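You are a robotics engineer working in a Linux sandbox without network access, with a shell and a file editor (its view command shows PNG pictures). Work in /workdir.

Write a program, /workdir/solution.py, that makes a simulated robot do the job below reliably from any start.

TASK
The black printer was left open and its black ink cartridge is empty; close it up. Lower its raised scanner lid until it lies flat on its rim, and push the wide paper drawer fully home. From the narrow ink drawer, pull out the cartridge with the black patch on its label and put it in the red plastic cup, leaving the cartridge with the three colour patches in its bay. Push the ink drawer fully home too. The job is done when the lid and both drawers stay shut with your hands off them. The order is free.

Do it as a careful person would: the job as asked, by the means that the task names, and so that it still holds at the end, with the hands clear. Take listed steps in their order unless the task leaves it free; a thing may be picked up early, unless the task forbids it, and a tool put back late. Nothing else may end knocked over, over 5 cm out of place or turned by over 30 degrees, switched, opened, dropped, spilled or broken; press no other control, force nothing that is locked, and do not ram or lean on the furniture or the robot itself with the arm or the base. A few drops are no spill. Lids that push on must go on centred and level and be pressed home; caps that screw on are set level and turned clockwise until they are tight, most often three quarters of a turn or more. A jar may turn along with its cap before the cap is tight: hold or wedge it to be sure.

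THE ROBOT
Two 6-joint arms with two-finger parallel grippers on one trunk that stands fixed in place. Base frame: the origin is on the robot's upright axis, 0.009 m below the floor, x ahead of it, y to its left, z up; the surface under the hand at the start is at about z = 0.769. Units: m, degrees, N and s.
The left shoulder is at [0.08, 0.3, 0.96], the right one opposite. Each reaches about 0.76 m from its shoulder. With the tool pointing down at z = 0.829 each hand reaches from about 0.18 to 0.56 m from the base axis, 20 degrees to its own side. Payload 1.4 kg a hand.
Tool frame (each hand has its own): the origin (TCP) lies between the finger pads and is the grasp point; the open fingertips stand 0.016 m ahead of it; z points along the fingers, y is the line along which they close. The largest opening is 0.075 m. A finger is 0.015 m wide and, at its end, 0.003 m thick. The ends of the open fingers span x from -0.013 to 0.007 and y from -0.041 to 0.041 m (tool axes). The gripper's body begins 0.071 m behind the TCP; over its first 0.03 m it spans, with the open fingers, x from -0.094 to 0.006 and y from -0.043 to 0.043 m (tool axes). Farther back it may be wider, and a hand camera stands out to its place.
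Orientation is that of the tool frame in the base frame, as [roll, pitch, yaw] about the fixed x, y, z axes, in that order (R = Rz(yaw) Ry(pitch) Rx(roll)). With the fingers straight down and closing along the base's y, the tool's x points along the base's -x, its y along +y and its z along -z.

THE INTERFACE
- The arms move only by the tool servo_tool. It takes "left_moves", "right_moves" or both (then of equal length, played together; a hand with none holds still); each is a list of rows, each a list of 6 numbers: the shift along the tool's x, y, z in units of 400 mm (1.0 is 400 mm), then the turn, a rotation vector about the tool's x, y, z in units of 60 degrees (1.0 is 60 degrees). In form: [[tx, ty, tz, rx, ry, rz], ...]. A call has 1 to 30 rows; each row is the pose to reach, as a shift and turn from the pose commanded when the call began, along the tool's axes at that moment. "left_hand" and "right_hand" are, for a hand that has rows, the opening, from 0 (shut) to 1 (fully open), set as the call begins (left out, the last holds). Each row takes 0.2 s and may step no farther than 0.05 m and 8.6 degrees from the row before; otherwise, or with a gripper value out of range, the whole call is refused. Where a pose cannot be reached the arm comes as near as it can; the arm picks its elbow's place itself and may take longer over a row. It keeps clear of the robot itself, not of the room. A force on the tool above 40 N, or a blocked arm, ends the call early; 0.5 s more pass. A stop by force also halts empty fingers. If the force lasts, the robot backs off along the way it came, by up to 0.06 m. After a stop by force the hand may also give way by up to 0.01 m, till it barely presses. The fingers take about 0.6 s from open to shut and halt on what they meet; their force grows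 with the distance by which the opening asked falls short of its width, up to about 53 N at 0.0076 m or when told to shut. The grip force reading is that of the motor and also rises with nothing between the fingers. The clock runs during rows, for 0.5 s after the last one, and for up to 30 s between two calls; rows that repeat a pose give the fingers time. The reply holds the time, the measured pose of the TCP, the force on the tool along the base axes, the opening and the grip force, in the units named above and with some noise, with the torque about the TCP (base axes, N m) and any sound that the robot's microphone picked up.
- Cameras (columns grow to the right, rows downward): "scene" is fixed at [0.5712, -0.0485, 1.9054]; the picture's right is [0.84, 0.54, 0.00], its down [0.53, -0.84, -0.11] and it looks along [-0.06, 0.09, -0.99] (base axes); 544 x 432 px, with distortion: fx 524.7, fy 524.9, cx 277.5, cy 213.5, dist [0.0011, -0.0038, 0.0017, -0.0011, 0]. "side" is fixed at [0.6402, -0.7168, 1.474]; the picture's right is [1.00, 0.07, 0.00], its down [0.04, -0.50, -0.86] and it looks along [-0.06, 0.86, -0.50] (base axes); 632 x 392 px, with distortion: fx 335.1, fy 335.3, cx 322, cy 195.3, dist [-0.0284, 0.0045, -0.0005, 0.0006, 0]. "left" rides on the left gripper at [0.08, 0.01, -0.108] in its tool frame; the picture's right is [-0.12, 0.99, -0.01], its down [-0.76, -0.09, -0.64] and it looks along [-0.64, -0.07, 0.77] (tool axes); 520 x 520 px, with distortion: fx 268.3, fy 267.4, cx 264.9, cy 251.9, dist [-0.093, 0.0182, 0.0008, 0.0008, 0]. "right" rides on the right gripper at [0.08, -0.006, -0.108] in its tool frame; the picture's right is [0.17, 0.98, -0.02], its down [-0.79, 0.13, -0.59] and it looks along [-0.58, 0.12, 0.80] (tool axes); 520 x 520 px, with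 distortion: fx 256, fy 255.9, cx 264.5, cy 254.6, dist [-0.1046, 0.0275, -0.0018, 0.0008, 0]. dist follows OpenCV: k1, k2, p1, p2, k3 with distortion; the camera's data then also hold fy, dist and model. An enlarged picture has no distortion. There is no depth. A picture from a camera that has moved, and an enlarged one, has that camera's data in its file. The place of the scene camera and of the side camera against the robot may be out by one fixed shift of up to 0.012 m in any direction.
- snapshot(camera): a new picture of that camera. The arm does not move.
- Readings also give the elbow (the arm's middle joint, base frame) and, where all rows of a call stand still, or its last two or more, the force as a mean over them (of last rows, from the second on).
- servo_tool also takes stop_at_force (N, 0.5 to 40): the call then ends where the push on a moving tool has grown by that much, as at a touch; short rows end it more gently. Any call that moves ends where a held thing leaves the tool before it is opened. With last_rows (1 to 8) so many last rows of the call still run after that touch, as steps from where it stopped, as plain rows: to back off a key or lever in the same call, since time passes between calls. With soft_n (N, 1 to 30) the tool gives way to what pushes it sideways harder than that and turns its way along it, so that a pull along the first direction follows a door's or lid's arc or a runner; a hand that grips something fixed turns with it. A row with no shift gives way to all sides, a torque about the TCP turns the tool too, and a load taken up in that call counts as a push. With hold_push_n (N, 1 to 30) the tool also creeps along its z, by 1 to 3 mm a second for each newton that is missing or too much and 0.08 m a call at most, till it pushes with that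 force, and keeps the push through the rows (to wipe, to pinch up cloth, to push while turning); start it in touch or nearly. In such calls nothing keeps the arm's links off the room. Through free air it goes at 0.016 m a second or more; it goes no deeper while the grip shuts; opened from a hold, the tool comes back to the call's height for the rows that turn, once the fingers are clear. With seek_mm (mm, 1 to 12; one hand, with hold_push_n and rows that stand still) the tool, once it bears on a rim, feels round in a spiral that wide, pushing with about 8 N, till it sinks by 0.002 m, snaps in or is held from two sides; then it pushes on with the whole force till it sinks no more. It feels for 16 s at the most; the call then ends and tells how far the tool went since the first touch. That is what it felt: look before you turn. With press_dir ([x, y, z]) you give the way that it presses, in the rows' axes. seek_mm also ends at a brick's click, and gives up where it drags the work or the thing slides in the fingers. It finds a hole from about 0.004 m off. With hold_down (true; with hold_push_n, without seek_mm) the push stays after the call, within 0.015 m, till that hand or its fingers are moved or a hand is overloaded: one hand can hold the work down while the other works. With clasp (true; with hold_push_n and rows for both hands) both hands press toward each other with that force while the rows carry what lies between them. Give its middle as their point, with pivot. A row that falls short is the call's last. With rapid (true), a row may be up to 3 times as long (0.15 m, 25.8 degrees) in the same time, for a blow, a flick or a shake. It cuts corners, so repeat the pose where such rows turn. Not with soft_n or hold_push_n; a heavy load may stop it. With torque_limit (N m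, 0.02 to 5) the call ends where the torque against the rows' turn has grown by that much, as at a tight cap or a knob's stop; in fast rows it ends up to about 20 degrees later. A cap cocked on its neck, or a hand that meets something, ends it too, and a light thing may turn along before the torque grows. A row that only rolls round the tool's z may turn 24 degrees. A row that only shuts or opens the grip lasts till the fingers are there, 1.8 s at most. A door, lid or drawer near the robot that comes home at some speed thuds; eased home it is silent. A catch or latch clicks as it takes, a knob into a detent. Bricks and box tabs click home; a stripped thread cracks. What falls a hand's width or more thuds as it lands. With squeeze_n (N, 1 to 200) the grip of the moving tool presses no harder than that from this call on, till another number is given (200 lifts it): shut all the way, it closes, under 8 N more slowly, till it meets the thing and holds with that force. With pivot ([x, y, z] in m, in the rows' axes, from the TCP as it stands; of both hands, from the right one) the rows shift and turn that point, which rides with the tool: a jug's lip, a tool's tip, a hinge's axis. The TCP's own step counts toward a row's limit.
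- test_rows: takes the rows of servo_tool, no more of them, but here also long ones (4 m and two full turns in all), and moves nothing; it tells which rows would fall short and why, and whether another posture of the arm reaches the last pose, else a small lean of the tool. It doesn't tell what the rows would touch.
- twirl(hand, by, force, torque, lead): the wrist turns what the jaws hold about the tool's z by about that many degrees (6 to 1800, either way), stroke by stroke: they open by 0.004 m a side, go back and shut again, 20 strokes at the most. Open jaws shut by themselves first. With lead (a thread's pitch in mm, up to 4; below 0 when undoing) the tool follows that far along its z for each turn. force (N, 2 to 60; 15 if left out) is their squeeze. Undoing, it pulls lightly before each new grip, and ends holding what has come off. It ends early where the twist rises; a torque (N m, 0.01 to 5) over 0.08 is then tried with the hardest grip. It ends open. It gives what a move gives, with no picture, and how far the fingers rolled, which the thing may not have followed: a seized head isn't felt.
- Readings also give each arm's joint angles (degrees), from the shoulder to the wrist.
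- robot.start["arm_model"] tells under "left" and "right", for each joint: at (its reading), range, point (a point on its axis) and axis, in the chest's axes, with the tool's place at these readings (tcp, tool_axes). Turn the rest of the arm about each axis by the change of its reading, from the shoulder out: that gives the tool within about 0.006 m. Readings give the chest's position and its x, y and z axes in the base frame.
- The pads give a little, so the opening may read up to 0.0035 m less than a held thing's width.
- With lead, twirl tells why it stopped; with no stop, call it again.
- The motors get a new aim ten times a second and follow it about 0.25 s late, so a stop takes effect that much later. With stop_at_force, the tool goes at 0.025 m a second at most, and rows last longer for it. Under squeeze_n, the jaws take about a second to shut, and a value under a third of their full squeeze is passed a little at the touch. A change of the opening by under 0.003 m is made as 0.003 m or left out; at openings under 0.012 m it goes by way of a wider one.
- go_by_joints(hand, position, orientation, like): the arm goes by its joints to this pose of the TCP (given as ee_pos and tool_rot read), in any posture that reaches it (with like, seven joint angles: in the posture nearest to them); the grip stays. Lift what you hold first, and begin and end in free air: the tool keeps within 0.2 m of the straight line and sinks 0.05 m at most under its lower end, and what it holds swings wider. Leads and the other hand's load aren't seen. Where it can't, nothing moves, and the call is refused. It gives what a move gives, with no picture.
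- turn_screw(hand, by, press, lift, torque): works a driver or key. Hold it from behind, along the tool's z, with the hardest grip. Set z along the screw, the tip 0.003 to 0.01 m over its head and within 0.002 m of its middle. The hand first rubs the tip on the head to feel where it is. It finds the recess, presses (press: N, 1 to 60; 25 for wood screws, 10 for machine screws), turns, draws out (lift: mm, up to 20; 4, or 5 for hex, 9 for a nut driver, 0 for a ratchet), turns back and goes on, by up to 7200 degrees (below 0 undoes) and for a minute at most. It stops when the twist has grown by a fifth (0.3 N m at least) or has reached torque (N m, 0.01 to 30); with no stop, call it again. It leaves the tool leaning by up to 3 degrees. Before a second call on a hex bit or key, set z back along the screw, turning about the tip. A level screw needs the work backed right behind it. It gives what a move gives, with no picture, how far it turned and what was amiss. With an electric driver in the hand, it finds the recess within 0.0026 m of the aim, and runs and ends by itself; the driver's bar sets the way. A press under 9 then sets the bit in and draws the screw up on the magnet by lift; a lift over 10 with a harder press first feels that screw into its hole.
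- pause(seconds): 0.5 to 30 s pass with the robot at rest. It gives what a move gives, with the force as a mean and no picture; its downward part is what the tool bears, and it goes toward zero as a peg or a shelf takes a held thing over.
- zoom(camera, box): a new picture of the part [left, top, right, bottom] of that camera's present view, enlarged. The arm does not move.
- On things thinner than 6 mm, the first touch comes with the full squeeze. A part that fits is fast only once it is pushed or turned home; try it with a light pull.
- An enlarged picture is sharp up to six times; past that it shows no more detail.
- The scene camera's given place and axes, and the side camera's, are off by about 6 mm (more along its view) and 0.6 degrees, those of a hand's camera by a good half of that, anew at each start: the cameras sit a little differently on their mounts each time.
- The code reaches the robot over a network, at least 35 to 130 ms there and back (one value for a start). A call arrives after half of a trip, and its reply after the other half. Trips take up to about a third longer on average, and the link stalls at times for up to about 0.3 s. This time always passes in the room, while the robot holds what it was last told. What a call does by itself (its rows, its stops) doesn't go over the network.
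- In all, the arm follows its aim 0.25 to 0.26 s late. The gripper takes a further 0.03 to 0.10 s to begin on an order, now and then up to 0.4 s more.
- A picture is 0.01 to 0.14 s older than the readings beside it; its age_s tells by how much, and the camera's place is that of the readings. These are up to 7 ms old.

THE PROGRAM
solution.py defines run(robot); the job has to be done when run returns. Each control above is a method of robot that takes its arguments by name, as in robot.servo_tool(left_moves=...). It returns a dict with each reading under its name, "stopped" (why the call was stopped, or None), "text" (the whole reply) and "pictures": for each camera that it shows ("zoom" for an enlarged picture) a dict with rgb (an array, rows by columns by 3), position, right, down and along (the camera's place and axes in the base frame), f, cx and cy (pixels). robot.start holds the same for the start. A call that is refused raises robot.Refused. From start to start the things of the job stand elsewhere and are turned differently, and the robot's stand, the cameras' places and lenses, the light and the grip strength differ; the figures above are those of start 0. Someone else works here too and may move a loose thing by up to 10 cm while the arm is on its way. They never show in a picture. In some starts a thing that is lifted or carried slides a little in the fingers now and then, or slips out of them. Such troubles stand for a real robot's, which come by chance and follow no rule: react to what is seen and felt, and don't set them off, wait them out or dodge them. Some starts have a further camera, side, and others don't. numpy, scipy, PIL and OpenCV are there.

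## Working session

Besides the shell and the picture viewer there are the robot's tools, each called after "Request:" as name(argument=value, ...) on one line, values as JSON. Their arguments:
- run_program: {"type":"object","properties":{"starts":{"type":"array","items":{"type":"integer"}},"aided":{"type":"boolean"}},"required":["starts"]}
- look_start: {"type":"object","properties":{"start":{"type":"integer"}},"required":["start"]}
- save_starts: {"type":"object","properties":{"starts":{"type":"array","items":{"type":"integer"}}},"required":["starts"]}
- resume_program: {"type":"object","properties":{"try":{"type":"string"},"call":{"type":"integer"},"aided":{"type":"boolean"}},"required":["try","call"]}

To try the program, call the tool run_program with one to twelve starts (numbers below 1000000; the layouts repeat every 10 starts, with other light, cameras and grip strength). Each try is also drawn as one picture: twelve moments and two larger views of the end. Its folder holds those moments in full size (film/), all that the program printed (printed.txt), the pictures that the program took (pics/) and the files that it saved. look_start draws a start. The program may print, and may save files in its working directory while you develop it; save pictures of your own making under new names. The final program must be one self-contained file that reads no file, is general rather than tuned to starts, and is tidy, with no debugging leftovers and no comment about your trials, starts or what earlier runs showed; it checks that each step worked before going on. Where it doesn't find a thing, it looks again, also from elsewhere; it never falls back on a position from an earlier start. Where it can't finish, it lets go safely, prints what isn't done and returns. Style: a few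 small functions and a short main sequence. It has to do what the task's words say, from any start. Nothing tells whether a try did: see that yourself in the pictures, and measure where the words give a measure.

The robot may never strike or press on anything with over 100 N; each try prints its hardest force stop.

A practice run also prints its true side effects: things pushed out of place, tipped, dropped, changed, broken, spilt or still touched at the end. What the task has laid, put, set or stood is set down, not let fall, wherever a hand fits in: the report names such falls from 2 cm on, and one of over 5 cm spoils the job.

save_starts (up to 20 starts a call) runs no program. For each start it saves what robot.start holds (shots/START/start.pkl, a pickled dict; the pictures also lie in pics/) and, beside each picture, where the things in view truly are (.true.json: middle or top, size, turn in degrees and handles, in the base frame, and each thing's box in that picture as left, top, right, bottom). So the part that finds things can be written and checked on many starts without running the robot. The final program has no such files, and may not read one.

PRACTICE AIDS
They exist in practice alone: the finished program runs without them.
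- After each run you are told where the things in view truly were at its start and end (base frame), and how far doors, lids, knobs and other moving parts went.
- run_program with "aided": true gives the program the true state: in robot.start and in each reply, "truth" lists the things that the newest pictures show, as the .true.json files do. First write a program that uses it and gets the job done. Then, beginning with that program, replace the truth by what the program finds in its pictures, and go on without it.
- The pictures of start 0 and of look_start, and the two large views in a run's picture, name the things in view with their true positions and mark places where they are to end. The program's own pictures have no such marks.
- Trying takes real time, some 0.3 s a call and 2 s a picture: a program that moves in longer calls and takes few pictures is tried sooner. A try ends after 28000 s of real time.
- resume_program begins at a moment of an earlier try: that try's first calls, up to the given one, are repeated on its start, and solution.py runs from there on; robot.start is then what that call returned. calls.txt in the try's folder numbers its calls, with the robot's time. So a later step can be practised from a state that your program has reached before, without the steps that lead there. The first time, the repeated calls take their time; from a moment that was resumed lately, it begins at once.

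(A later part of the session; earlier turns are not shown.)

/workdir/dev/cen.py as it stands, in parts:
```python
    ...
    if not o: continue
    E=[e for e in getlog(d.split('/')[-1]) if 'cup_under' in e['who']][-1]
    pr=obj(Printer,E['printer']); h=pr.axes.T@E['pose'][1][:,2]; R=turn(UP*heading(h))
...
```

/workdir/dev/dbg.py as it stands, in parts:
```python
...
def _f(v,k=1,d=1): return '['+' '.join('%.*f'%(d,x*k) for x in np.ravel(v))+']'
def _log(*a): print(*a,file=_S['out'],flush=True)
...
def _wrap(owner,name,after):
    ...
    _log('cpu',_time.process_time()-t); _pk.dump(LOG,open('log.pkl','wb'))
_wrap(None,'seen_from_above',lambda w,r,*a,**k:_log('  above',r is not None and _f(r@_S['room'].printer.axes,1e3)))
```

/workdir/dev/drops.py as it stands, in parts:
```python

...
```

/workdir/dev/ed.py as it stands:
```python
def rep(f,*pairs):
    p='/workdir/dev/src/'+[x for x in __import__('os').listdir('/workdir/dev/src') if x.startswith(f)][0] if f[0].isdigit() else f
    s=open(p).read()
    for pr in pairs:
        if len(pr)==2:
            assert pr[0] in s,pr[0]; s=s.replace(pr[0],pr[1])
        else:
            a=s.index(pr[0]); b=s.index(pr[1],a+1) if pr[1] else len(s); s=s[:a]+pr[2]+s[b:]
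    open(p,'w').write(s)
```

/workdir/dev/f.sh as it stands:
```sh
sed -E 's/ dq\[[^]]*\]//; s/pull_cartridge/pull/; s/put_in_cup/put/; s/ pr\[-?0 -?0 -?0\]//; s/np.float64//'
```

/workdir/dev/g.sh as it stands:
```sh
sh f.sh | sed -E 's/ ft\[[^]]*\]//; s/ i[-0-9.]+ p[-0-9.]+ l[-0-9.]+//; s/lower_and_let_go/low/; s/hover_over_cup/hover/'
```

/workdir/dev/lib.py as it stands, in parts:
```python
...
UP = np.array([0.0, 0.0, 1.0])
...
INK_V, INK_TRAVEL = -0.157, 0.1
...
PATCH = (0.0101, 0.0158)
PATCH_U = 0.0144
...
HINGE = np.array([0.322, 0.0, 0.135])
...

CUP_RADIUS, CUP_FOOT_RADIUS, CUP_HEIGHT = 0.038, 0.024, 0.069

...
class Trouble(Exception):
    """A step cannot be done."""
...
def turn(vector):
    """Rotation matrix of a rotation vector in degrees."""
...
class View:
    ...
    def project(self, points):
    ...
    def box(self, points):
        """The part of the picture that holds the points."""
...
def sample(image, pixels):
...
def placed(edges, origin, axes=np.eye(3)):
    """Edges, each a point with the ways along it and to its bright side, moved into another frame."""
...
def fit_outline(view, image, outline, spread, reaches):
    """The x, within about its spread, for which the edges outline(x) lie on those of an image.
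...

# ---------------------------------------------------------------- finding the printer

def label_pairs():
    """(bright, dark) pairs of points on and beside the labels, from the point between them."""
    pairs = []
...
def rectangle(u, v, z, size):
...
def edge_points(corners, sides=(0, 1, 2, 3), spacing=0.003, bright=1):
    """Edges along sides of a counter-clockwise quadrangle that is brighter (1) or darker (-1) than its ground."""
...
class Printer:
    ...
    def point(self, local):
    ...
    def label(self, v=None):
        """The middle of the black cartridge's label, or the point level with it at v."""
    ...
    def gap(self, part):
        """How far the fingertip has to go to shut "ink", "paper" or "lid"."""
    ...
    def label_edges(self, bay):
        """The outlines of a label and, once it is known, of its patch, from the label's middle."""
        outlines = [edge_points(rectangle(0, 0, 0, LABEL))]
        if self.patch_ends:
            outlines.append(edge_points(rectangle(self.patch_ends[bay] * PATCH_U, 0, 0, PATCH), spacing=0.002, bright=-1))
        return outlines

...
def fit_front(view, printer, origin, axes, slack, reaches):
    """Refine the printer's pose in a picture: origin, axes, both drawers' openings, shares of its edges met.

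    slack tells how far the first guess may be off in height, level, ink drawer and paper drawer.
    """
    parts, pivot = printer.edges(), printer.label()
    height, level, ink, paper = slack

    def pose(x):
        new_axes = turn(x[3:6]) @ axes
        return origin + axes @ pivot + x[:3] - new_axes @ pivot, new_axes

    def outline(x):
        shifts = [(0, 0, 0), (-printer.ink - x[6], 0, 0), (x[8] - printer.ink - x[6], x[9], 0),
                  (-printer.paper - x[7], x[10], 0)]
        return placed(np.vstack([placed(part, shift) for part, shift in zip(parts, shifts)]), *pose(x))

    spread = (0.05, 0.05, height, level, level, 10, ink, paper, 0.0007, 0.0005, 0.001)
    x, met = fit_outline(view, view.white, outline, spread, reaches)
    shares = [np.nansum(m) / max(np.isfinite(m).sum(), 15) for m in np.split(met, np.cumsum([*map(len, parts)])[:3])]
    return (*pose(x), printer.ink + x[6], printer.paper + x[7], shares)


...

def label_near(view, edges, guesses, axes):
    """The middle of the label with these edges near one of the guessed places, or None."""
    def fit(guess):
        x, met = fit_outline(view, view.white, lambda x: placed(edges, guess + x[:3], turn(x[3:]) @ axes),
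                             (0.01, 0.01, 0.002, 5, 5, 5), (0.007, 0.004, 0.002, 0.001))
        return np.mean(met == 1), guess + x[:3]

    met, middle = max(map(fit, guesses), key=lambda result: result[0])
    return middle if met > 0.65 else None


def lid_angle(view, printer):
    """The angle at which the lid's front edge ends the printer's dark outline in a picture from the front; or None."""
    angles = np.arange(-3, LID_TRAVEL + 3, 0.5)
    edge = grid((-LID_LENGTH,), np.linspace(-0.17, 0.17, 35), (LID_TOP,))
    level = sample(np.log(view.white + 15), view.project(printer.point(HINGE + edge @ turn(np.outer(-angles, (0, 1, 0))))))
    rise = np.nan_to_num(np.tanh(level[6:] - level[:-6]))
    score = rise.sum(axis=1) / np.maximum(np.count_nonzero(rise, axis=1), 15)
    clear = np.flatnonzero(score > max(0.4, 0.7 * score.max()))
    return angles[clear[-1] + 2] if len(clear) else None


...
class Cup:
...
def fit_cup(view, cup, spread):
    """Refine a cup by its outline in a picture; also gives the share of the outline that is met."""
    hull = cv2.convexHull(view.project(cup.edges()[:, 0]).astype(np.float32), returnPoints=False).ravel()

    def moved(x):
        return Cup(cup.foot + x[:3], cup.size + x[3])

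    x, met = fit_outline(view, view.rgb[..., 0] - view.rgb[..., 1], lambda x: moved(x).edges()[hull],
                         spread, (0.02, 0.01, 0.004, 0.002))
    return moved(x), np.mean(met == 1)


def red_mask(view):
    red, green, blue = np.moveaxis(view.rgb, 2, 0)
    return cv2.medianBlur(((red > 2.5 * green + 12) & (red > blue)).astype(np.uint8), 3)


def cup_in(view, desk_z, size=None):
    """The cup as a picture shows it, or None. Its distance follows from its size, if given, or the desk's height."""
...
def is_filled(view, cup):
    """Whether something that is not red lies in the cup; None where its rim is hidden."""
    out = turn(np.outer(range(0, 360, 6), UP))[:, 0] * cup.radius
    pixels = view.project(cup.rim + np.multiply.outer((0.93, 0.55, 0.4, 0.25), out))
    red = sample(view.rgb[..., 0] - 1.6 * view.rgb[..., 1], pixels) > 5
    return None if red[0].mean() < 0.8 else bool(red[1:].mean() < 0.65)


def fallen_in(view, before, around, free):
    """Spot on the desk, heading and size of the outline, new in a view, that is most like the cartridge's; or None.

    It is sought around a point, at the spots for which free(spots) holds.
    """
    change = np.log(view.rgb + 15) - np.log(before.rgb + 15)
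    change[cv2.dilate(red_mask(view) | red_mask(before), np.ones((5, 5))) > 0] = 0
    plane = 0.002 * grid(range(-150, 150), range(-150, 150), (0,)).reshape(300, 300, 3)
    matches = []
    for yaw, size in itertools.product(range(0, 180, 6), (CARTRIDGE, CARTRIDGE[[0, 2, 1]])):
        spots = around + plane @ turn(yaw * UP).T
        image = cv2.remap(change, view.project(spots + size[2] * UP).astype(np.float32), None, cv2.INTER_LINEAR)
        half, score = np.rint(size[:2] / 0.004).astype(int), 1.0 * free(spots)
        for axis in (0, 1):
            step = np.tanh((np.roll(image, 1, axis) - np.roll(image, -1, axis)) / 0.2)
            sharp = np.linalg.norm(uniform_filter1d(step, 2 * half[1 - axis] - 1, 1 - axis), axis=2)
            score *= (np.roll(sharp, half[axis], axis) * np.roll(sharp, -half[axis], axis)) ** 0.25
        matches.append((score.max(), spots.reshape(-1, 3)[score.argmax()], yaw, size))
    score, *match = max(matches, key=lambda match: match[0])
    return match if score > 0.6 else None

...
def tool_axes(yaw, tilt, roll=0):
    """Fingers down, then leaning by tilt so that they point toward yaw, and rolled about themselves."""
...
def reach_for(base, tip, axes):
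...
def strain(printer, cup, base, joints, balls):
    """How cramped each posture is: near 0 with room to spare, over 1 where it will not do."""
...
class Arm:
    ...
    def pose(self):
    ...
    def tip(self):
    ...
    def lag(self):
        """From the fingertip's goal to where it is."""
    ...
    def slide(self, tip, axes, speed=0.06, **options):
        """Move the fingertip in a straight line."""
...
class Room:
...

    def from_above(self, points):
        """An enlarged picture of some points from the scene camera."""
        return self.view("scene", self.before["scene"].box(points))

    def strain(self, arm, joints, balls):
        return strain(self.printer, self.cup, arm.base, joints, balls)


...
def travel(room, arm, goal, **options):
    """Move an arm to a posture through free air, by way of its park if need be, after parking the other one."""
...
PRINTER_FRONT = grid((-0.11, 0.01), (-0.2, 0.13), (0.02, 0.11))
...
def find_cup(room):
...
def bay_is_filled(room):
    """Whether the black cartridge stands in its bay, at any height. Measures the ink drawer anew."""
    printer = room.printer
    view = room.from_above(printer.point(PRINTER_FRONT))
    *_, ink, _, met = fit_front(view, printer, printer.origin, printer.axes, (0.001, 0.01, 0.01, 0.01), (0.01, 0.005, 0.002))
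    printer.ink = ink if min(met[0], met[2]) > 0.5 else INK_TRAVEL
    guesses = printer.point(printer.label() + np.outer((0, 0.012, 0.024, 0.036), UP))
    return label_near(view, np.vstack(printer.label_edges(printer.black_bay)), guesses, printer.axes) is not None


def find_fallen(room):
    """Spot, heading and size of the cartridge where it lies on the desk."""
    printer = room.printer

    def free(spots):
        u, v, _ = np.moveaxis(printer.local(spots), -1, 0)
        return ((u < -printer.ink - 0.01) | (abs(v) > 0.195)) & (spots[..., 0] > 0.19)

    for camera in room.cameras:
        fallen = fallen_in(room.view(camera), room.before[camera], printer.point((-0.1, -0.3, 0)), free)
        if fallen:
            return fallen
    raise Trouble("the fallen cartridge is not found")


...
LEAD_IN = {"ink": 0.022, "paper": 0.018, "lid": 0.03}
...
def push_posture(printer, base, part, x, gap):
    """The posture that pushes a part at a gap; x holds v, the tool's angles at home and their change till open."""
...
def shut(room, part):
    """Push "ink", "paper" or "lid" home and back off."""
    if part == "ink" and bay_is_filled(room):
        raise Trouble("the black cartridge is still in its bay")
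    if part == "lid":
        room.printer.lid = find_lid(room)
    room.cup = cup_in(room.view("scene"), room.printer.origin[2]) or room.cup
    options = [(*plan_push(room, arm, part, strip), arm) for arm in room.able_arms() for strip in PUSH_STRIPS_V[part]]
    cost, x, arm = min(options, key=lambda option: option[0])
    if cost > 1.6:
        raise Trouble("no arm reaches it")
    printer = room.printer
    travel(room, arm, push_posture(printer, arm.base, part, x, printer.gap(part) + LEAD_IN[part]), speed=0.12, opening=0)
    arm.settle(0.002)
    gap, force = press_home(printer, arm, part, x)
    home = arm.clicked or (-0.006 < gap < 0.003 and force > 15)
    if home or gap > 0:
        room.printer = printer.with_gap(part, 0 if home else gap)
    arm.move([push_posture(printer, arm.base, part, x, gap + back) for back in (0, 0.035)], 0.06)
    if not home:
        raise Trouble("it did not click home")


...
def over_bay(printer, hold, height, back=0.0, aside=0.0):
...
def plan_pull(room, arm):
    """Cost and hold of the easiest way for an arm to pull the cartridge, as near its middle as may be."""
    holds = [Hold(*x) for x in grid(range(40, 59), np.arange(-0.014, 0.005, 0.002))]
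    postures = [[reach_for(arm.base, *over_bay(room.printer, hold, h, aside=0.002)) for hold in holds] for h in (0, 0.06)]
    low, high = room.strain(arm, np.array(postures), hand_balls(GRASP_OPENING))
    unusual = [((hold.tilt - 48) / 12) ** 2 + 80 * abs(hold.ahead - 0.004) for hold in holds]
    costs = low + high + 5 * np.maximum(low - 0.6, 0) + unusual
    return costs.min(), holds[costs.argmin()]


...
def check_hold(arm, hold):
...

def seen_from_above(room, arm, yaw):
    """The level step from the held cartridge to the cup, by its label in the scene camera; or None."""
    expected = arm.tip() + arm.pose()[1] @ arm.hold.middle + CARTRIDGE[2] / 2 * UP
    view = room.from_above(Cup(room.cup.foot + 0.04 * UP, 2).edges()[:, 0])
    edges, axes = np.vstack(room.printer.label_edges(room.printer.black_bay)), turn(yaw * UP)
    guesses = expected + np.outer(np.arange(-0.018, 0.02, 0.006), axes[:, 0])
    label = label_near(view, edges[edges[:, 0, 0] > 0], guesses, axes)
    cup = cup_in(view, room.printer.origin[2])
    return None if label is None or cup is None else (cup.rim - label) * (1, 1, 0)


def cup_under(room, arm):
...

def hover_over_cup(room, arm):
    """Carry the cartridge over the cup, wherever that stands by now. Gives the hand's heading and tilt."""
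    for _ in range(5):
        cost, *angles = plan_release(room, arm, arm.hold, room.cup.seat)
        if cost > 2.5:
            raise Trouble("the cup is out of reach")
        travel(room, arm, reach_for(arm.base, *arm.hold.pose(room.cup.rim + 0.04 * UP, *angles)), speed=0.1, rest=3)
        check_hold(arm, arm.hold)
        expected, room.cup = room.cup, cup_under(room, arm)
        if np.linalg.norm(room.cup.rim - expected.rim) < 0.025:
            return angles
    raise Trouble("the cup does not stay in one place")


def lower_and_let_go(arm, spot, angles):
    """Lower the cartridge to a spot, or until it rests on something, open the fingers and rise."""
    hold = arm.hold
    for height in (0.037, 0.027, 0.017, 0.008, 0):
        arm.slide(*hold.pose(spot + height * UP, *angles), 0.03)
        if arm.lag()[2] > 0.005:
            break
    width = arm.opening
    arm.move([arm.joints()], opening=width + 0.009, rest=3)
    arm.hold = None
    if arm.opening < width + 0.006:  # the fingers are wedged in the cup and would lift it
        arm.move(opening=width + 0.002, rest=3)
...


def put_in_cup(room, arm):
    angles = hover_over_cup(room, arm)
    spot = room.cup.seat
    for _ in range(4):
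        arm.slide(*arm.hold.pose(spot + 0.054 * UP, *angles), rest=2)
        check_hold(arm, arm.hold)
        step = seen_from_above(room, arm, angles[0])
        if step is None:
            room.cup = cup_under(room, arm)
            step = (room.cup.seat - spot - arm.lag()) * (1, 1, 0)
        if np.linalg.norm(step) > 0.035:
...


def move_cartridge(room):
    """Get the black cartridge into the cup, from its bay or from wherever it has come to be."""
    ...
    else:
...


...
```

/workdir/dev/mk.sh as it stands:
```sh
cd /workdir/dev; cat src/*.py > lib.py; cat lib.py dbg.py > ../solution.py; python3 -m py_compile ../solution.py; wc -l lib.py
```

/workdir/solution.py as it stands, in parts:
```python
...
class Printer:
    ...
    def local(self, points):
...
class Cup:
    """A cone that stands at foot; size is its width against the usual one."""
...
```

View /workdir/tmp/a.png

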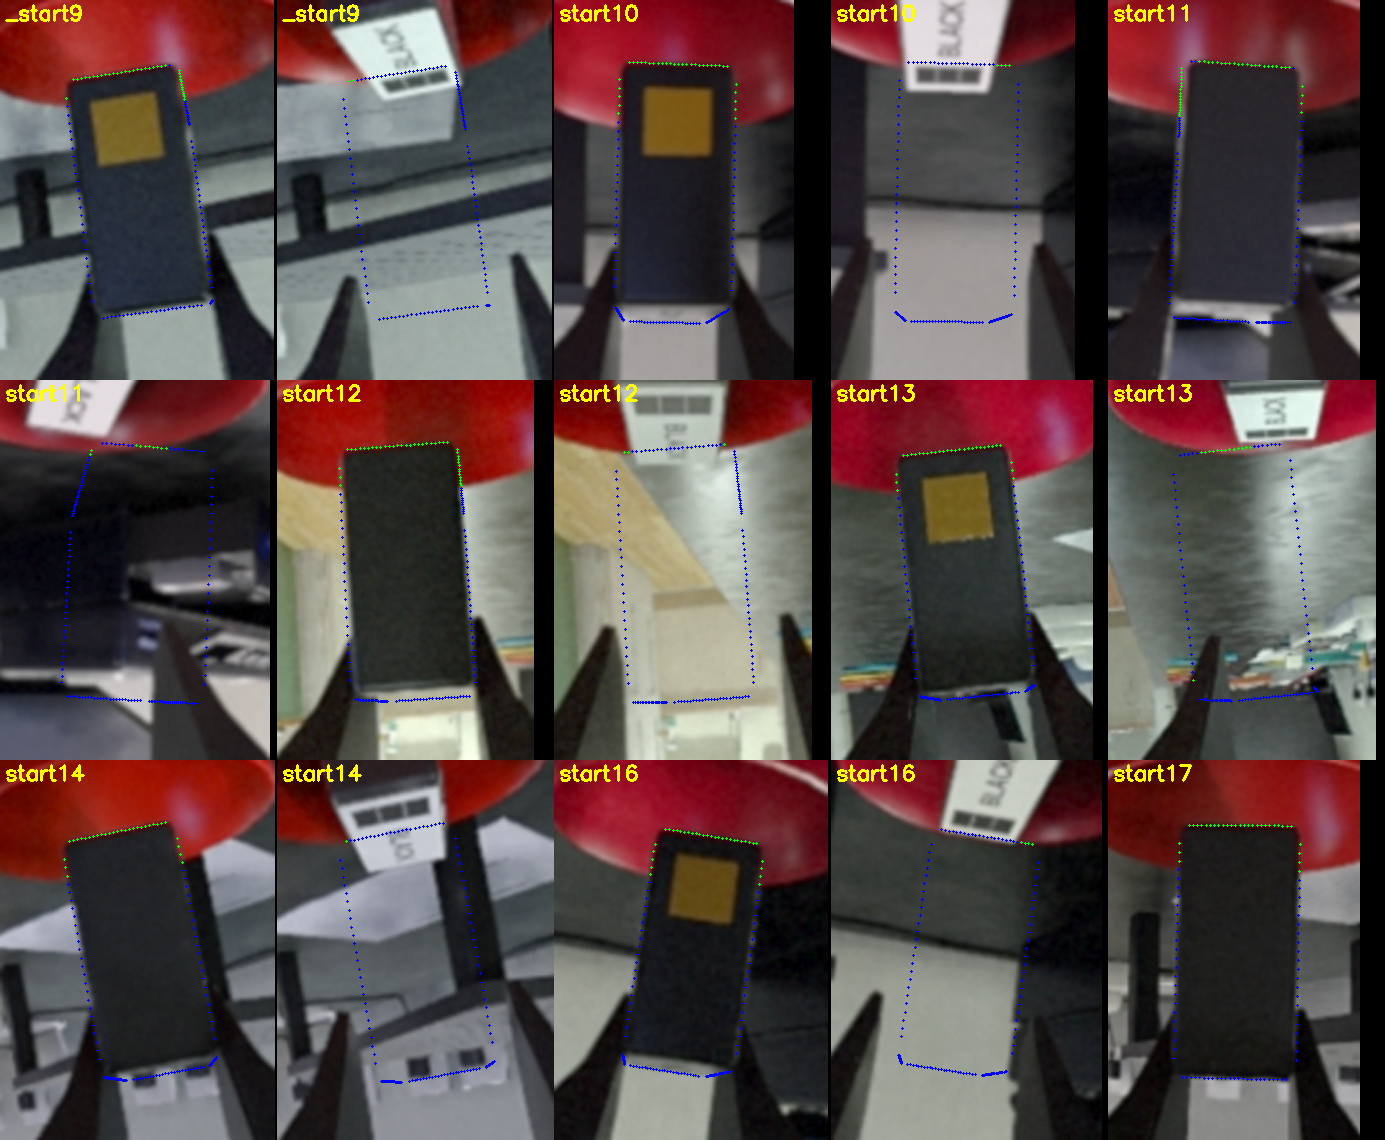

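```bash
cd /workdir/dev && cp -r src src_v21 && cat > e.py <<'EOF'
from ed import rep
rep('10',("0.038, 0.024, 0.069","0.038, 0.0255, 0.069"))
rep('20',
("""

# ---------------------------------------------------------------- finding the printer
""",'''

def share(met, fewest):
    """The share of the edges in sight that are met; it is less where too few are in sight."""
    return np.nansum(met) / max(np.isfinite(met).sum(), fewest)


# ---------------------------------------------------------------- finding the printer
'''),
("""    shares = [np.nansum(m) / max(np.isfinite(m).sum(), 15) for m in np.split(met, np.cumsum([*map(len, parts)])[:3])]
""","""    shares = [share(part, 15) for part in np.split(met, np.cumsum([*map(len, parts)])[:3])]
"""),
("""            outlines.append(edge_points(rectangle(self.patch_ends[bay] * PATCH_U, 0, 0, PATCH), spacing=0.002, bright=-1))
""","""            patch = rectangle(self.patch_ends[bay] * PATCH_U, 0, 0, PATCH)
            outlines.append(edge_points(patch, spacing=0.002, bright=-1))
"""),
("def label_near(","def lid_angle(",'''def shows_label(view, printer, height):
    """Whether the black cartridge's label is seen at about that height over its place in the bay."""
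    edges, middle = np.vstack(printer.label_edges(printer.black_bay)), printer.point(printer.label() + height * UP)
    _, met = fit_outline(view, view.white, lambda x: placed(edges, middle + x[:3], turn(x[3:]) @ printer.axes),
                         (0.01, 0.01, 0.002, 5, 5, 5), (0.007, 0.004, 0.002, 0.001))
    return np.mean(met == 1) > 0.65


'''),
("""    level = sample(np.log(view.white + 15), view.project(printer.point(HINGE + edge @ turn(np.outer(-angles, (0, 1, 0))))))
""","""    swung = HINGE + edge @ turn(np.outer(-angles, (0, 1, 0)))
    level = sample(np.log(view.white + 15), view.project(printer.point(swung)))
"""),
)
rep('30',
("    return moved(x), np.mean(met == 1)\n","    return moved(x), share(met, 36)\n"),
("def red_mask(view):",'''def redness(view):
    return np.maximum(view.rgb[..., 0] - 1.6 * view.rgb[..., 1], 0)


def red_mask(view):'''),
("sample(view.rgb[..., 0] - 1.6 * view.rgb[..., 1], pixels) > 5","sample(redness(view), pixels) > 5"),
("def fallen_in(",'''def shift_against_cup(view, middle, axes, size):
    """How far a held cartridge is from its expected middle, where both its sides show against the cup's red."""
    faces = np.vstack([np.eye(3), -np.eye(3)])
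    seen = faces @ ((view.place - middle) @ axes) > abs(faces) @ size / 2
    edges = np.array([((a + b + t * np.cross(a, b)) * size / 2, np.cross(a, b), a + b)
                      for a in faces[seen] for b in faces[~seen] if a @ b == 0 for t in np.linspace(-0.9, 0.9, 30)])
    shift, met = fit_outline(view, redness(view), lambda x: placed(edges, middle + x, axes),
                             (0.005, 0.005, 0.005), (0.014, 0.007, 0.003, 0.001))
    sides = edges[met == 1, 2, 1]
    return shift * all(np.sum(sides == side) > 2 for side in (-1, 0, 1))


def fallen_in('''),
)
rep('50',('''    def from_above(self, points):''',"    def strain(self",""))
rep('60',
("    view = room.from_above(printer.point(PRINTER_FRONT))\n","\n\ndef find_fallen",
"""    view = room.view("scene", room.before["scene"].box(printer.point(PRINTER_FRONT)))
    slack = (0.001, 0.01, 0.01, 0.01)
    *_, ink, _, met = fit_front(view, printer, printer.origin, printer.axes, slack, (0.01, 0.005, 0.002))
    printer.ink = ink if min(met[0], met[2]) > 0.5 else INK_TRAVEL
    return any(shows_label(view, printer, height) for height in (0, 0.012, 0.024, 0.036))
"""))
rep('70',("""    travel(room, arm, push_posture(printer, arm.base, part, x, printer.gap(part) + LEAD_IN[part]), speed=0.12, opening=0)
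""","""    start = push_posture(printer, arm.base, part, x, printer.gap(part) + LEAD_IN[part])
    travel(room, arm, start, speed=0.12, opening=0)
"""))
rep('80',
("""    postures = [[reach_for(arm.base, *over_bay(room.printer, hold, h, aside=0.002)) for hold in holds] for h in (0, 0.06)]
""","""    postures = [[reach_for(arm.base, *over_bay(room.printer, hold, height, aside=0.002)) for hold in holds]
                for height in (0, 0.06)]
"""),
("def seen_from_above(","def hover_over_cup",'''def sight_cup(room, arm):
    """Find the cup under the hand, and how the cartridge has slid in the fingers. Tells whether the cup has stayed."""
    check_hold(arm, arm.hold)
    view, hold, expected = arm.view(), arm.hold, room.cup
    room.cup = cup_in(view, room.printer.origin[2], expected.size) or find_cup(room)
    tool = arm.pose()[1]
    axes = tool @ tool_axes(0, hold.tilt).T
    hold.middle += shift_against_cup(view, arm.tip() + tool @ hold.middle, axes, hold.size) @ tool
    return np.linalg.norm(room.cup.rim - expected.rim) < 0.025


'''),
("""        check_hold(arm, arm.hold)
        expected, room.cup = room.cup, cup_under(room, arm)
        if np.linalg.norm(room.cup.rim - expected.rim) < 0.025:
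""","""        if sight_cup(room, arm):
"""),
("for height in (0.037, 0.027, 0.017, 0.008, 0):","for height in (0.036, 0.027, 0.017, 0.008, 0):"),
("def put_in_cup(","def move_cartridge",'''def put_in_cup(room, arm):
    angles = hover_over_cup(room, arm)
    for height in (0.054, 0.045, 0.039):
        arm.slide(*arm.hold.pose(room.cup.seat - arm.lag() * (1, 1, 0) + height * UP, *angles), 0.04, rest=2)
        if not sight_cup(room, arm):
            raise Trouble("the cup has been moved")
    lower_and_let_go(arm, room.cup.seat - arm.lag() * (1, 1, 0), angles)


'''),
)
rep('dbg.py',("_wrap(None,'seen_from_above'",None,"_wrap(None,'shift_against_cup',lambda w,r,v,m,ax,s:_log('  slid',_f(r@ax,1e3)))\n"))
EOF
python3 e.py; sed -i "s/'cup_under' in e\['who'\]/e['who'] in ('cup_under','sight_cup')/" cen.py; sh mk.sh; awk 'length>120{print FILENAME": "FNR": "length}' lib.py
```

```text
1301 lib.py
```

Request:
run_program(starts=[11], aided=true)

```text
start 11: the program ran to its end; ended at 200 s after 128 calls; force stops 0; side effects: none; picture: runs/022_start11/film.png
truly, at the start (base frame, m): printer scanner lid middle [0.735, 0.192, 0.979], turned to 28.5 degrees (shut 0.0, open 70.0); printer paper drawer middle [0.616, 0.189, 0.775], slid to 0.08 (shut 0.0, open 0.29); black ink cartridge middle [0.519, 0.046, 0.808], turned -89.0 degrees; plastic cup middle [0.396, -0.27, 0.799], turned 66.0 degrees; printer ink drawer middle [0.523, 0.031, 0.797], slid to 0.0932 (shut 0.0, open 0.1); printer power key middle [0.532, 0.3, 0.872], slid to -0.0 (shut 0.0, open 0.003); printer copy key middle [0.532, 0.272, 0.872], slid to -0.0 (shut 0.0, open 0.003); printer photo key middle [0.533, 0.244, 0.872], slid to -0.0 (shut 0.0, open 0.003);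 printer scan key middle [0.534, 0.216, 0.872], slid to -0.0 (shut 0.0, open 0.003); printer test page key middle [0.534, 0.188, 0.872], slid to -0.0 (shut 0.0, open 0.003); printer head clean key middle [0.535, 0.16, 0.872], slid to -0.0 (shut 0.0, open 0.003); power adapter middle [0.344, 0.439, 0.686], turned 155.0 degrees; stack of copy paper middle [0.624, 0.19, 0.779], turned -89.0 degrees; statement envelope middle [0.651, -0.36, 0.766], turned -52.0 degrees; black tape roll middle [0.452, 0.524, 0.688], turned -177.0 degrees; printer output tray middle [0.678, 0.191, 0.8], slid to 0.0 (shut 0.0, open 0.15)
truly, at the end (base frame, m): printer scanner lid middle [0.715, 0.192, 0.901], turned to -0.0 degrees (shut 0.0, open 70.0); printer paper drawer middle [0.696, 0.191, 0.775], slid to 0.0 (shut 0.0, open 0.29); black ink cartridge middle [0.396, -0.27, 0.812], turned -154.0 degrees; plastic cup middle [0.396, -0.27, 0.799], turned 65.0 degrees; printer ink drawer middle [0.616, 0.033, 0.797], slid to 0.0 (shut 0.0, open 0.1); printer power key middle [0.532, 0.3, 0.872], slid to -0.0 (shut 0.0, open 0.003); printer copy key middle [0.532, 0.272, 0.872], slid to -0.0 (shut 0.0, open 0.003); printer photo key middle [0.533, 0.244, 0.872], slid to -0.0 (shut 0.0, open 0.003); printer scan key middle [0.534, 0.216, 0.872], slid to -0.0 (shut 0.0, open 0.003); printer test page key middle [0.534, 0.188, 0.872], slid to -0.0 (shut 0.0, open 0.003); printer head clean key middle [0.535, 0.16, 0.872], slid to -0.0 (shut 0.0, open 0.003)
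truly, parts that move: printer scanner lid turns from 0 (shut) to 70 (open) degrees: 28.5 at the start, -0 to 28.5 on the way, -0 at the end; printer paper drawer slides from 0 (shut) to 290 (open) mm: 80 at the start, -0 to 80 on the way, 0 at the end; printer ink drawer slides from 0 (shut) to 100 (open) mm: 93.2 at the start, 0 to 93.7 on the way, 0 at the end; printer power key slides from 0 (shut) to 3 (open) mm: -0 at the start, -0 to -0 on the way, -0 at the end; printer copy key slides from 0 (shut) to 3 (open) mm: -0 at the start, -0 to -0 on the way, -0 at the end; printer photo key slides from 0 (shut) to 3 (open) mm: -0 at the start, -0 to -0 on the way, -0 at the end; printer scan key slides from 0 (shut) to 3 (open) mm: -0 at the start, -0 to -0 on the way, -0 at the end; printer test page key slides from 0 (shut) to 3 (open) mm: -0 at the start, -0 to -0 on the way, -0 at the end
The printer is closed up and the cartridge is in the cup.
```

```bash
cd /workdir/dev && cat > put.sh <<'EOF'
for r in "$@"; do echo == $r; awk '/pull_cartridge tip/{f=1} f{print} /lower_and_let_go tip/{exit}' ../runs/$r/out.txt | grep -v "view\|plan \|pull_cartridge/slide" | sh g.sh | cut -c1-130; done
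EOF
sh put.sh 022_start11; python3 cen.py '022*'
```

```text
== 022_start11
37 l pull tip[-43.5 -142.2 56.5] err[0.4 -3.4 1.0] op21.3 | c[-40 -141 44] t2 cup[-170 -455 34]
44 l hover/travel tip[-172.9 -450.1 142.9] err[-0.2 -0.2 -1.6] op21.3 | c[-166 -450 124] t1 cup[-170 -455 34]
  cup ('[-174.6 -459.9 4.7]', (1.045))
  slid [0.0 0.0 0.0]
46 l put/slide tip[-175.9 -456.6 133.9] err[0.4 -0.0 -0.4] op21.3 | c[-169 -456 114] t1 cup[-170 -455 34]
  cup ('[-174.2 -460.0 4.5]', (1.045))
  slid [0.0 0.0 0.0]
48 l put/slide tip[-177.4 -455.8 120.0] err[-0.6 1.1 -5.0] op21.3 | c[-170 -455 101] t1 cup[-170 -455 34]
  cup ('[-174.5 -460.2 4.9]', (1.045))
  slid [-0.6 -0.7 0.3]
50 l put/slide tip[-174.6 -457.8 119.1] err[0.4 0.5 -0.1] op21.3 | c[-170 -458 100] t1 cup[-170 -455 34]
  cup ('[-172.2 -459.1 4.7]', (1.045))
  slid [-0.8 0.0 0.4]
52 l low/slide tip[-174.9 -455.3 109.7] err[-1.5 1.7 -5.9] op21.3 | c[-171 -456 90] t1 cup[-170 -455 34]
53 l low/slide tip[-174.4 -456.1 106.0] err[-1.1 0.9 -0.6] op21.3 | c[-170 -457 87] t1 cup[-170 -455 34]
54 l low/slide tip[-174.7 -456.2 95.8] err[-1.4 0.8 -0.9] op21.3 | c[-170 -456 77] t1 cup[-170 -455 34]
55 l low/slide tip[-175.0 -456.1 86.4] err[-1.7 0.9 -1.2] op21.3 | c[-171 -456 68] t1 cup[-170 -455 34]
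56 l low/slide tip[-173.9 -455.4 76.8] err[-0.5 1.6 -2.8] op21.3 | c[-170 -455 58] t1 cup[-170 -455 34]
57 l low tip[-173.2 -456.1 78.0] err[0.7 -0.7 1.2] op30.2 | c[-170 -455 47] t1 cup[-170 -455 34]
022_start11 dz -7 [0 -1 56]t1 [2 -1 53]t1 [1 -1 43]t1 [0 -1 34]t1 [0 0 24]t1 [0 0 13]t1 [0 0 13]t1
```

```bash
cd /workdir/dev && python3 - <<'EOF'
from ed import rep
rep('30',("self.seat = self.rim - 0.029 * UP  # just over where the cartridge's underside meets its wall","self.seat = self.rim - (0.12 * size - 0.091) * UP  # just over where the cartridge's underside meets its wall"))
EOF
cat > beliefs.py <<'EOF'

_put=put_in_cup; _D=[0]
def put_in_cup(room,arm):
    k=_D[0]; _D[0]+=1
    if k==0:
        rng=np.random.default_rng(int(room.printer.origin[0]*1e6)); a=rng.uniform(0,360); d=rng.choice((-0.009,0.009))
        room.cup=Cup(room.cup.foot+0.09*turn(a*UP)[0],room.cup.size); arm.hold.middle=arm.hold.middle+(d,0,0)@tool_axes(0,arm.hold.tilt)
        _log('  STAGED',d,_f(room.printer.local(room.cup.foot),1e3))
    _put(room,arm)
EOF
sh mk.sh; cat beliefs.py >> ../solution.py
```

```text
1301 lib.py
```

Request:
run_program(starts=[24,28,26], aided=true)

```text
start 24: the program ran to its end; ended at 208 s after 136 calls; force stops 0; side effects: none; picture: runs/023_start24/film.png
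truly, at the start (base frame, m): printer scanner lid middle [0.815, 0.096, 0.97], turned to 30.0 degrees (shut 0.0, open 70.0); printer paper drawer middle [0.694, 0.107, 0.763], slid to 0.08 (shut 0.0, open 0.29); black ink cartridge middle [0.582, -0.025, 0.796], turned -95.0 degrees; plastic cup middle [0.469, -0.156, 0.787], turned -142.0 degrees; printer ink drawer middle [0.585, -0.04, 0.785], slid to 0.0929 (shut 0.0, open 0.1); printer power key middle [0.623, 0.226, 0.86], slid to -0.0 (shut 0.0, open 0.003); power adapter middle [0.457, 0.397, 0.673], turned 133.0 degrees; printer copy key middle [0.621, 0.198, 0.86], slid to -0.0 (shut 0.0, open 0.003); printer photo key middle [0.618, 0.17, 0.86], slid to -0.0 (shut 0.0, open 0.003); printer scan key middle [0.615, 0.143, 0.86], slid to -0.0 (shut 0.0, open 0.003); printer test page key middle [0.613, 0.115, 0.86], slid to -0.0 (shut 0.0, open 0.003); printer head clean key middle [0.61, 0.087, 0.86], slid to -0.0 (shut 0.0, open 0.003); black tape roll middle [0.57, 0.458, 0.676], turned -4.0 degrees; colour ink cartridge middle [0.579, -0.055, 0.796], turned -95.0 degrees; perforated monitor riser middle [0.714, -0.394, 0.808], turned -78.0 degrees; statement envelope middle [0.69, -0.405, 0.754], turned -105.0 degrees
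truly, at the end (base frame, m): printer scanner lid middle [0.793, 0.098, 0.889], turned to -0.0 degrees (shut 0.0, open 70.0); printer paper drawer middle [0.774, 0.1, 0.763], slid to 0.0 (shut 0.0, open 0.29); black ink cartridge middle [0.469, -0.156, 0.81], turned -137.0 degrees; plastic cup middle [0.469, -0.156, 0.787], turned -142.0 degrees; printer ink drawer middle [0.677, -0.049, 0.785], slid to 0.0 (shut 0.0, open 0.1)
truly, parts that move: printer scanner lid turns from 0 (shut) to 70 (open) degrees: 30 at the start, -0 to 30 on the way, -0 at the end; printer paper drawer slides from 0 (shut) to 290 (open) mm: 80 at the start, -0 to 80 on the way, 0 at the end; printer ink drawer slides from 0 (shut) to 100 (open) mm: 92.9 at the start, -0 to 98.5 on the way, 0 at the end; printer power key slides from 0 (shut) to 3 (open) mm: -0 at the start, -0 to -0 on the way, -0 at the end; printer copy key slides from 0 (shut) to 3 (open) mm: -0 at the start, -0 to -0 on the way, -0 at the end; printer photo key slides from 0 (shut) to 3 (open) mm: -0 at the start, -0 to -0 on the way, -0 at the end; printer scan key slides from 0 (shut) to 3 (open) mm: -0 at the start, -0 to -0 on the way, -0 at the end; printer test page key slides from 0 (shut) to 3 (open) mm: -0 at the start, -0 to -0 on the way, -0 at the end
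The printer is closed up and the cartridge is in the cup.

start 28: the program ran to its end; ended at 168 s after 115 calls; force stops 0; side effects: none; picture: runs/023_start28/film.png
truly, at the start (base frame, m): printer scanner lid middle [0.383, 0.735, 0.991], turned to 34.2 degrees (shut 0.0, open 70.0); printer paper drawer middle [0.301, 0.637, 0.773], slid to 0.08 (shut 0.0, open 0.29); black ink cartridge middle [0.341, 0.464, 0.806], turned 140.0 degrees; plastic cup middle [0.398, 0.233, 0.797], turned 151.0 degrees; printer ink drawer middle [0.356, 0.457, 0.796], slid to 0.1 (shut 0.0, open 0.1); colour ink cartridge middle [0.365, 0.444, 0.806], turned -40.0 degrees; printer head clean key middle [0.27, 0.556, 0.87], slid to -0.0 (shut 0.0, open 0.003); printer test page key middle [0.249, 0.574, 0.87], slid to -0.0 (shut 0.0, open 0.003); printer scan key middle [0.227, 0.592, 0.87], slid to -0.0 (shut 0.0, open 0.003); desk pencil drawer middle [0.646, 0.163, 0.694], slid to 0.0 (shut 0.0, open 0.28); printer photo key middle [0.206, 0.61, 0.87], slid to -0.0 (shut 0.0, open 0.003); stack of copy paper middle [0.306, 0.643, 0.777], turned -40.0 degrees; perforated monitor riser middle [0.781, 0.325, 0.818], turned -30.0 degrees; printer copy key middle [0.184, 0.628, 0.87], slid to -0.0 (shut 0.0, open 0.003); printer output tray middle [0.342, 0.685, 0.798], slid to 0.0 (shut 0.0, open 0.15); printer power key middle [0.163, 0.646, 0.87], slid to -0.0 (shut 0.0, open 0.003)
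truly, at the end (base frame, m): printer scanner lid middle [0.365, 0.713, 0.9], turned to -0.0 degrees (shut 0.0, open 70.0); printer paper drawer middle [0.353, 0.698, 0.773], slid to 0.0 (shut 0.0, open 0.29); black ink cartridge middle [0.395, 0.231, 0.82], turned 137.0 degrees; plastic cup middle [0.395, 0.23, 0.797], turned 150.0 degrees; printer ink drawer middle [0.42, 0.534, 0.796], slid to 0.0 (shut 0.0, open 0.1); printer head clean key middle [0.27, 0.556, 0.87], slid to -0.0 (shut 0.0, open 0.003); printer test page key middle [0.249, 0.574, 0.87], slid to -0.0 (shut 0.0, open 0.003); printer scan key middle [0.227, 0.592, 0.87], slid to -0.0 (shut 0.0, open 0.003); printer photo key middle [0.206, 0.61, 0.87], slid to -0.0 (shut 0.0, open 0.003); printer copy key middle [0.184, 0.628, 0.87], slid to -0.0 (shut 0.0, open 0.003); colour ink cartridge middle [0.429, 0.521, 0.806], turned -40.0 degrees; printer power key middle [0.163, 0.646, 0.87], slid to -0.0 (shut 0.0, open 0.003)
truly, parts that move: printer scanner lid turns from 0 (shut) to 70 (open) degrees: 34.2 at the start, -0 to 34.2 on the way, -0 at the end; printer paper drawer slides from 0 (shut) to 290 (open) mm: 80 at the start, -0 to 80 on the way, 0 at the end; printer ink drawer slides from 0 (shut) to 100 (open) mm: 100 at the start, -0 to 100 on the way, 0 at the end; printer head clean key slides from 0 (shut) to 3 (open) mm: -0 at the start, -0 to -0 on the way, -0 at the end; printer test page key slides from 0 (shut) to 3 (open) mm: -0 at the start, -0 to -0 on the way, -0 at the end; printer scan key slides from 0 (shut) to 3 (open) mm: -0 at the start, -0 to -0 on the way, -0 at the end; desk pencil drawer slides from 0 (shut) to 280 (open) mm: 0 at the start, 0 to 0 on the way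, 0 at the end; printer photo key slides from 0 (shut) to 3 (open) mm: -0 at the start, -0 to -0 on the way, -0 at the end
The printer is closed up and the cartridge is in the cup.

start 26: the program ran to its end; ended at 216 s after 152 calls; force stops 0; side effects: none; picture: runs/023_start26/film.png
truly, at the start (base frame, m): printer scanner lid middle [0.849, 0.1, 0.983], turned to 32.2 degrees (shut 0.0, open 70.0); printer paper drawer middle [0.725, 0.114, 0.77], slid to 0.08 (shut 0.0, open 0.29); black ink cartridge middle [0.602, -0.014, 0.803], turned 83.0 degrees; plastic cup middle [0.562, -0.233, 0.795], turned 107.0 degrees; printer ink drawer middle [0.605, -0.03, 0.793], slid to 0.1 (shut 0.0, open 0.1); power adapter middle [0.475, 0.409, 0.681], turned 172.0 degrees; printer power key middle [0.656, 0.235, 0.867], slid to -0.0 (shut 0.0, open 0.003); printer copy key middle [0.653, 0.207, 0.867], slid to -0.0 (shut 0.0, open 0.003); printer photo key middle [0.65, 0.179, 0.867], slid to -0.0 (shut 0.0, open 0.003); printer scan key middle [0.647, 0.152, 0.867], slid to -0.0 (shut 0.0, open 0.003); printer test page key middle [0.644, 0.124, 0.867], slid to -0.0 (shut 0.0, open 0.003); printer head clean key middle [0.64, 0.096, 0.867], slid to -0.0 (shut 0.0, open 0.003); colour ink cartridge middle [0.599, -0.044, 0.803], turned -97.0 degrees; black tape roll middle [0.608, 0.468, 0.682], turned -5.0 degrees; wooden plaque middle [0.499, 0.576, 0.672], turned -101.0 degrees; perforated monitor riser middle [0.735, -0.467, 0.814], turned -104.0 degrees
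truly, at the end (base frame, m): printer scanner lid middle [0.823, 0.103, 0.897], turned to -0.0 degrees (shut 0.0, open 70.0); printer paper drawer middle [0.804, 0.105, 0.77], slid to 0.0 (shut 0.0, open 0.29); black ink cartridge middle [0.562, -0.234, 0.814], turned 102.0 degrees; plastic cup middle [0.561, -0.233, 0.795], turned 107.0 degrees; printer ink drawer middle [0.704, -0.041, 0.793], slid to 0.0 (shut 0.0, open 0.1)
truly, parts that move: printer scanner lid turns from 0 (shut) to 70 (open) degrees: 32.2 at the start, 0 to 32.2 on the way, -0 at the end; printer paper drawer slides from 0 (shut) to 290 (open) mm: 80 at the start, 0 to 80 on the way, 0 at the end; printer ink drawer slides from 0 (shut) to 100 (open) mm: 100 at the start, -0 to 100 on the way, 0 at the end; printer power key slides from 0 (shut) to 3 (open) mm: -0 at the start, -0 to -0 on the way, -0 at the end; printer copy key slides from 0 (shut) to 3 (open) mm: -0 at the start, -0 to -0 on the way, -0 at the end; printer photo key slides from 0 (shut) to 3 (open) mm: -0 at the start, -0 to -0 on the way, -0 at the end; printer scan key slides from 0 (shut) to 3 (open) mm: -0 at the start, -0 to -0 on the way, -0 at the end; printer test page key slides from 0 (shut) to 3 (open) mm: -0 at the start, -0 to -0 on the way, -0 at the end
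The printer is closed up and the cartridge is in the cup.
```

```bash
cd /workdir/dev && sh put.sh 023_start24 023_start28 023_start26 | grep -v "low/"; python3 cen.py '023*'
```

```text
== 023_start24
37 l pull tip[-43.1 -141.6 56.7] err[0.9 -2.8 1.2] op21.2 | c[-40 -141 43] t1 cup[-140 -283 34]
  STAGED -0.009 [-230.9 -279.9 -0.0]
44 l hover/travel tip[-229.9 -282.8 139.7] err[-1.9 1.2 -4.8] op21.2 | c[-225 -283 123] t1 cup[-140 -283 34]
  cup ('[-143.5 -284.1 0.7]', (0.992))
  slid [0.0 0.0 0.0]
46 l hover/travel tip[-141.3 -284.2 140.5] err[-1.5 3.3 -4.7] op21.2 | c[-138 -285 125] t1 cup[-140 -283 34]
  cup ('[-143.0 -282.0 0.0]', (0.992))
  slid [0.0 0.0 0.0]
48 l put/slide tip[-138.3 -285.3 125.1] err[-0.3 3.4 -5.5] op21.2 | c[-135 -286 110] t1 cup[-140 -283 34]
  cup ('[-143.8 -282.5 -0.0]', (0.992))
  slid [0.0 0.0 0.0]
50 l put/slide tip[-140.2 -286.2 117.6] err[-0.3 2.7 -3.9] op21.2 | c[-135 -284 102] t1 cup[-140 -283 34]
  cup ('[-146.1 -284.5 0.2]', (0.992))
  slid [6.0 -0.5 0.3]
52 l put/slide tip[-147.0 -283.0 105.9] err[-1.2 3.0 -9.5] op21.2 | c[-141 -281 89] t2 cup[-140 -283 34]
  cup ('[-144.2 -286.0 1.1]', (0.992))
  slid [1.3 0.1 -0.6]
59 l low tip[-144.2 -281.6 72.6] err[0.7 2.1 -1.7] op30.0 | c[-140 -283 57] t1 cup[-140 -283 34]
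== 023_start28
32 l pull tip[-48.7 -140.3 55.6] err[2.0 -1.5 0.1] op21.2 | c[-47 -140 44] t1 cup[-188 -333 34]
  STAGED 0.009 [-145.4 -254.2 -0.0]
39 l hover/travel tip[-158.9 -255.2 141.5] err[-0.7 1.2 -3.0] op21.2 | c[-157 -251 131] t1 cup[-188 -333 34]
  cup ('[-189.7 -336.1 -2.1]', (0.987))
  slid [0.0 0.0 0.0]
41 l hover/travel tip[-202.1 -333.9 140.5] err[0.5 0.6 -1.9] op21.2 | c[-200 -330 130] t1 cup[-188 -333 34]
  cup ('[-189.8 -336.8 -2.3]', (0.988))
  slid [0.0 0.0 0.0]
43 l put/slide tip[-202.8 -334.0 126.0] err[0.1 1.9 -2.7] op21.2 | c[-201 -331 115] t1 cup[-188 -333 34]
  cup ('[-189.6 -336.3 -2.3]', (0.988))
  slid [0.0 0.0 0.0]
45 l put/slide tip[-202.8 -335.0 117.6] err[-0.1 1.9 -2.1] op21.2 | c[-200 -331 107] t1 cup[-188 -333 34]
  cup ('[-189.6 -336.5 -2.4]', (0.988))
  slid [0.0 0.0 0.0]
47 l put/slide tip[-201.6 -334.4 111.3] err[1.0 2.5 -2.2] op21.2 | c[-200 -331 101] t1 cup[-188 -333 34]
  cup ('[-188.2 -335.6 -2.4]', (0.988))
  slid [-9.0 -0.4 0.1]
54 l low tip[-193.8 -332.5 69.2] err[-0.3 3.2 -3.1] op30.2 | c[-192 -333 57] t0 cup[-192 -333 34]
== 023_start26
39 r pull tip[-44.3 -139.9 56.5] err[-0.3 -1.1 1.0] op21.1 | c[-46 -141 44] t2 cup[-62 -364 35]
  STAGED -0.009 [-23.9 -282.8 0.0]
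47 r hover/travel tip[-14.3 -282.3 139.0] err[-1.0 -2.5 -5.6] op21.1 | c[-18 -282 127] t2 cup[-62 -364 35]
  cup ('[-63.9 -365.2 1.6]', (1.024))
  slid [0.0 0.0 0.0]
49 r hover/travel tip[-58.5 -362.9 140.3] err[-4.9 -1.5 -5.9] op21.1 | c[-63 -362 129] t1 cup[-62 -364 35]
  cup ('[-61.0 -366.6 -1.1]', (1.024))
  slid [0.0 0.0 0.0]
51 r put/slide tip[-49.7 -362.7 119.1] err[-4.3 -1.0 -6.5] op21.1 | c[-54 -362 108] t1 cup[-62 -364 35]
  cup ('[-61.4 -366.6 -1.3]', (1.024))
  slid [0.0 0.0 0.0]
53 r put/slide tip[-48.2 -362.4 112.7] err[-2.0 -0.4 -3.6] op21.1 | c[-52 -362 102] t1 cup[-62 -364 35]
  cup ('[-61.2 -366.6 -1.5]', (1.024))
  slid [6.9 -0.6 0.8]
55 r put/slide tip[-59.2 -364.8 103.1] err[-4.1 -0.4 -6.4] op21.1 | c[-64 -365 92] t1 cup[-62 -364 35]
  cup ('[-61.6 -366.6 -0.9]', (1.024))
  slid [2.7 0.2 -1.1]
62 r low tip[-61.0 -366.7 65.6] err[-2.8 -0.8 -3.2] op30.1 | c[-62 -365 54] t1 cup[-63 -364 35]
023_start24 dz 0 [1 -0 58]t1 [0 0 54]t0 [0 0 41]t1 [0 0 33]t1 [0 0 25]t1 [0 0 23]t1 [0 0 23]t1
023_start26 dz 4 [-2 -0 58]t1 [-1 -1 51]t1 [-1 -1 39]t1 [-2 -0 31]t1 [-0 -1 23]t1 [1 -1 19]t1 [1 -1 19]t1
023_start28 dz 1 [-6 -1 63]t1 [-4 -0 54]t1 [-3 -0 45]t1 [-1 -0 36]t1 [0 0 28]t1 [0 0 23]t0 [1 1 23]t1
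```

```bash
cd /workdir/dev && sh mk.sh; cat drops.py >> ../solution.py
```

```text
1301 lib.py
```

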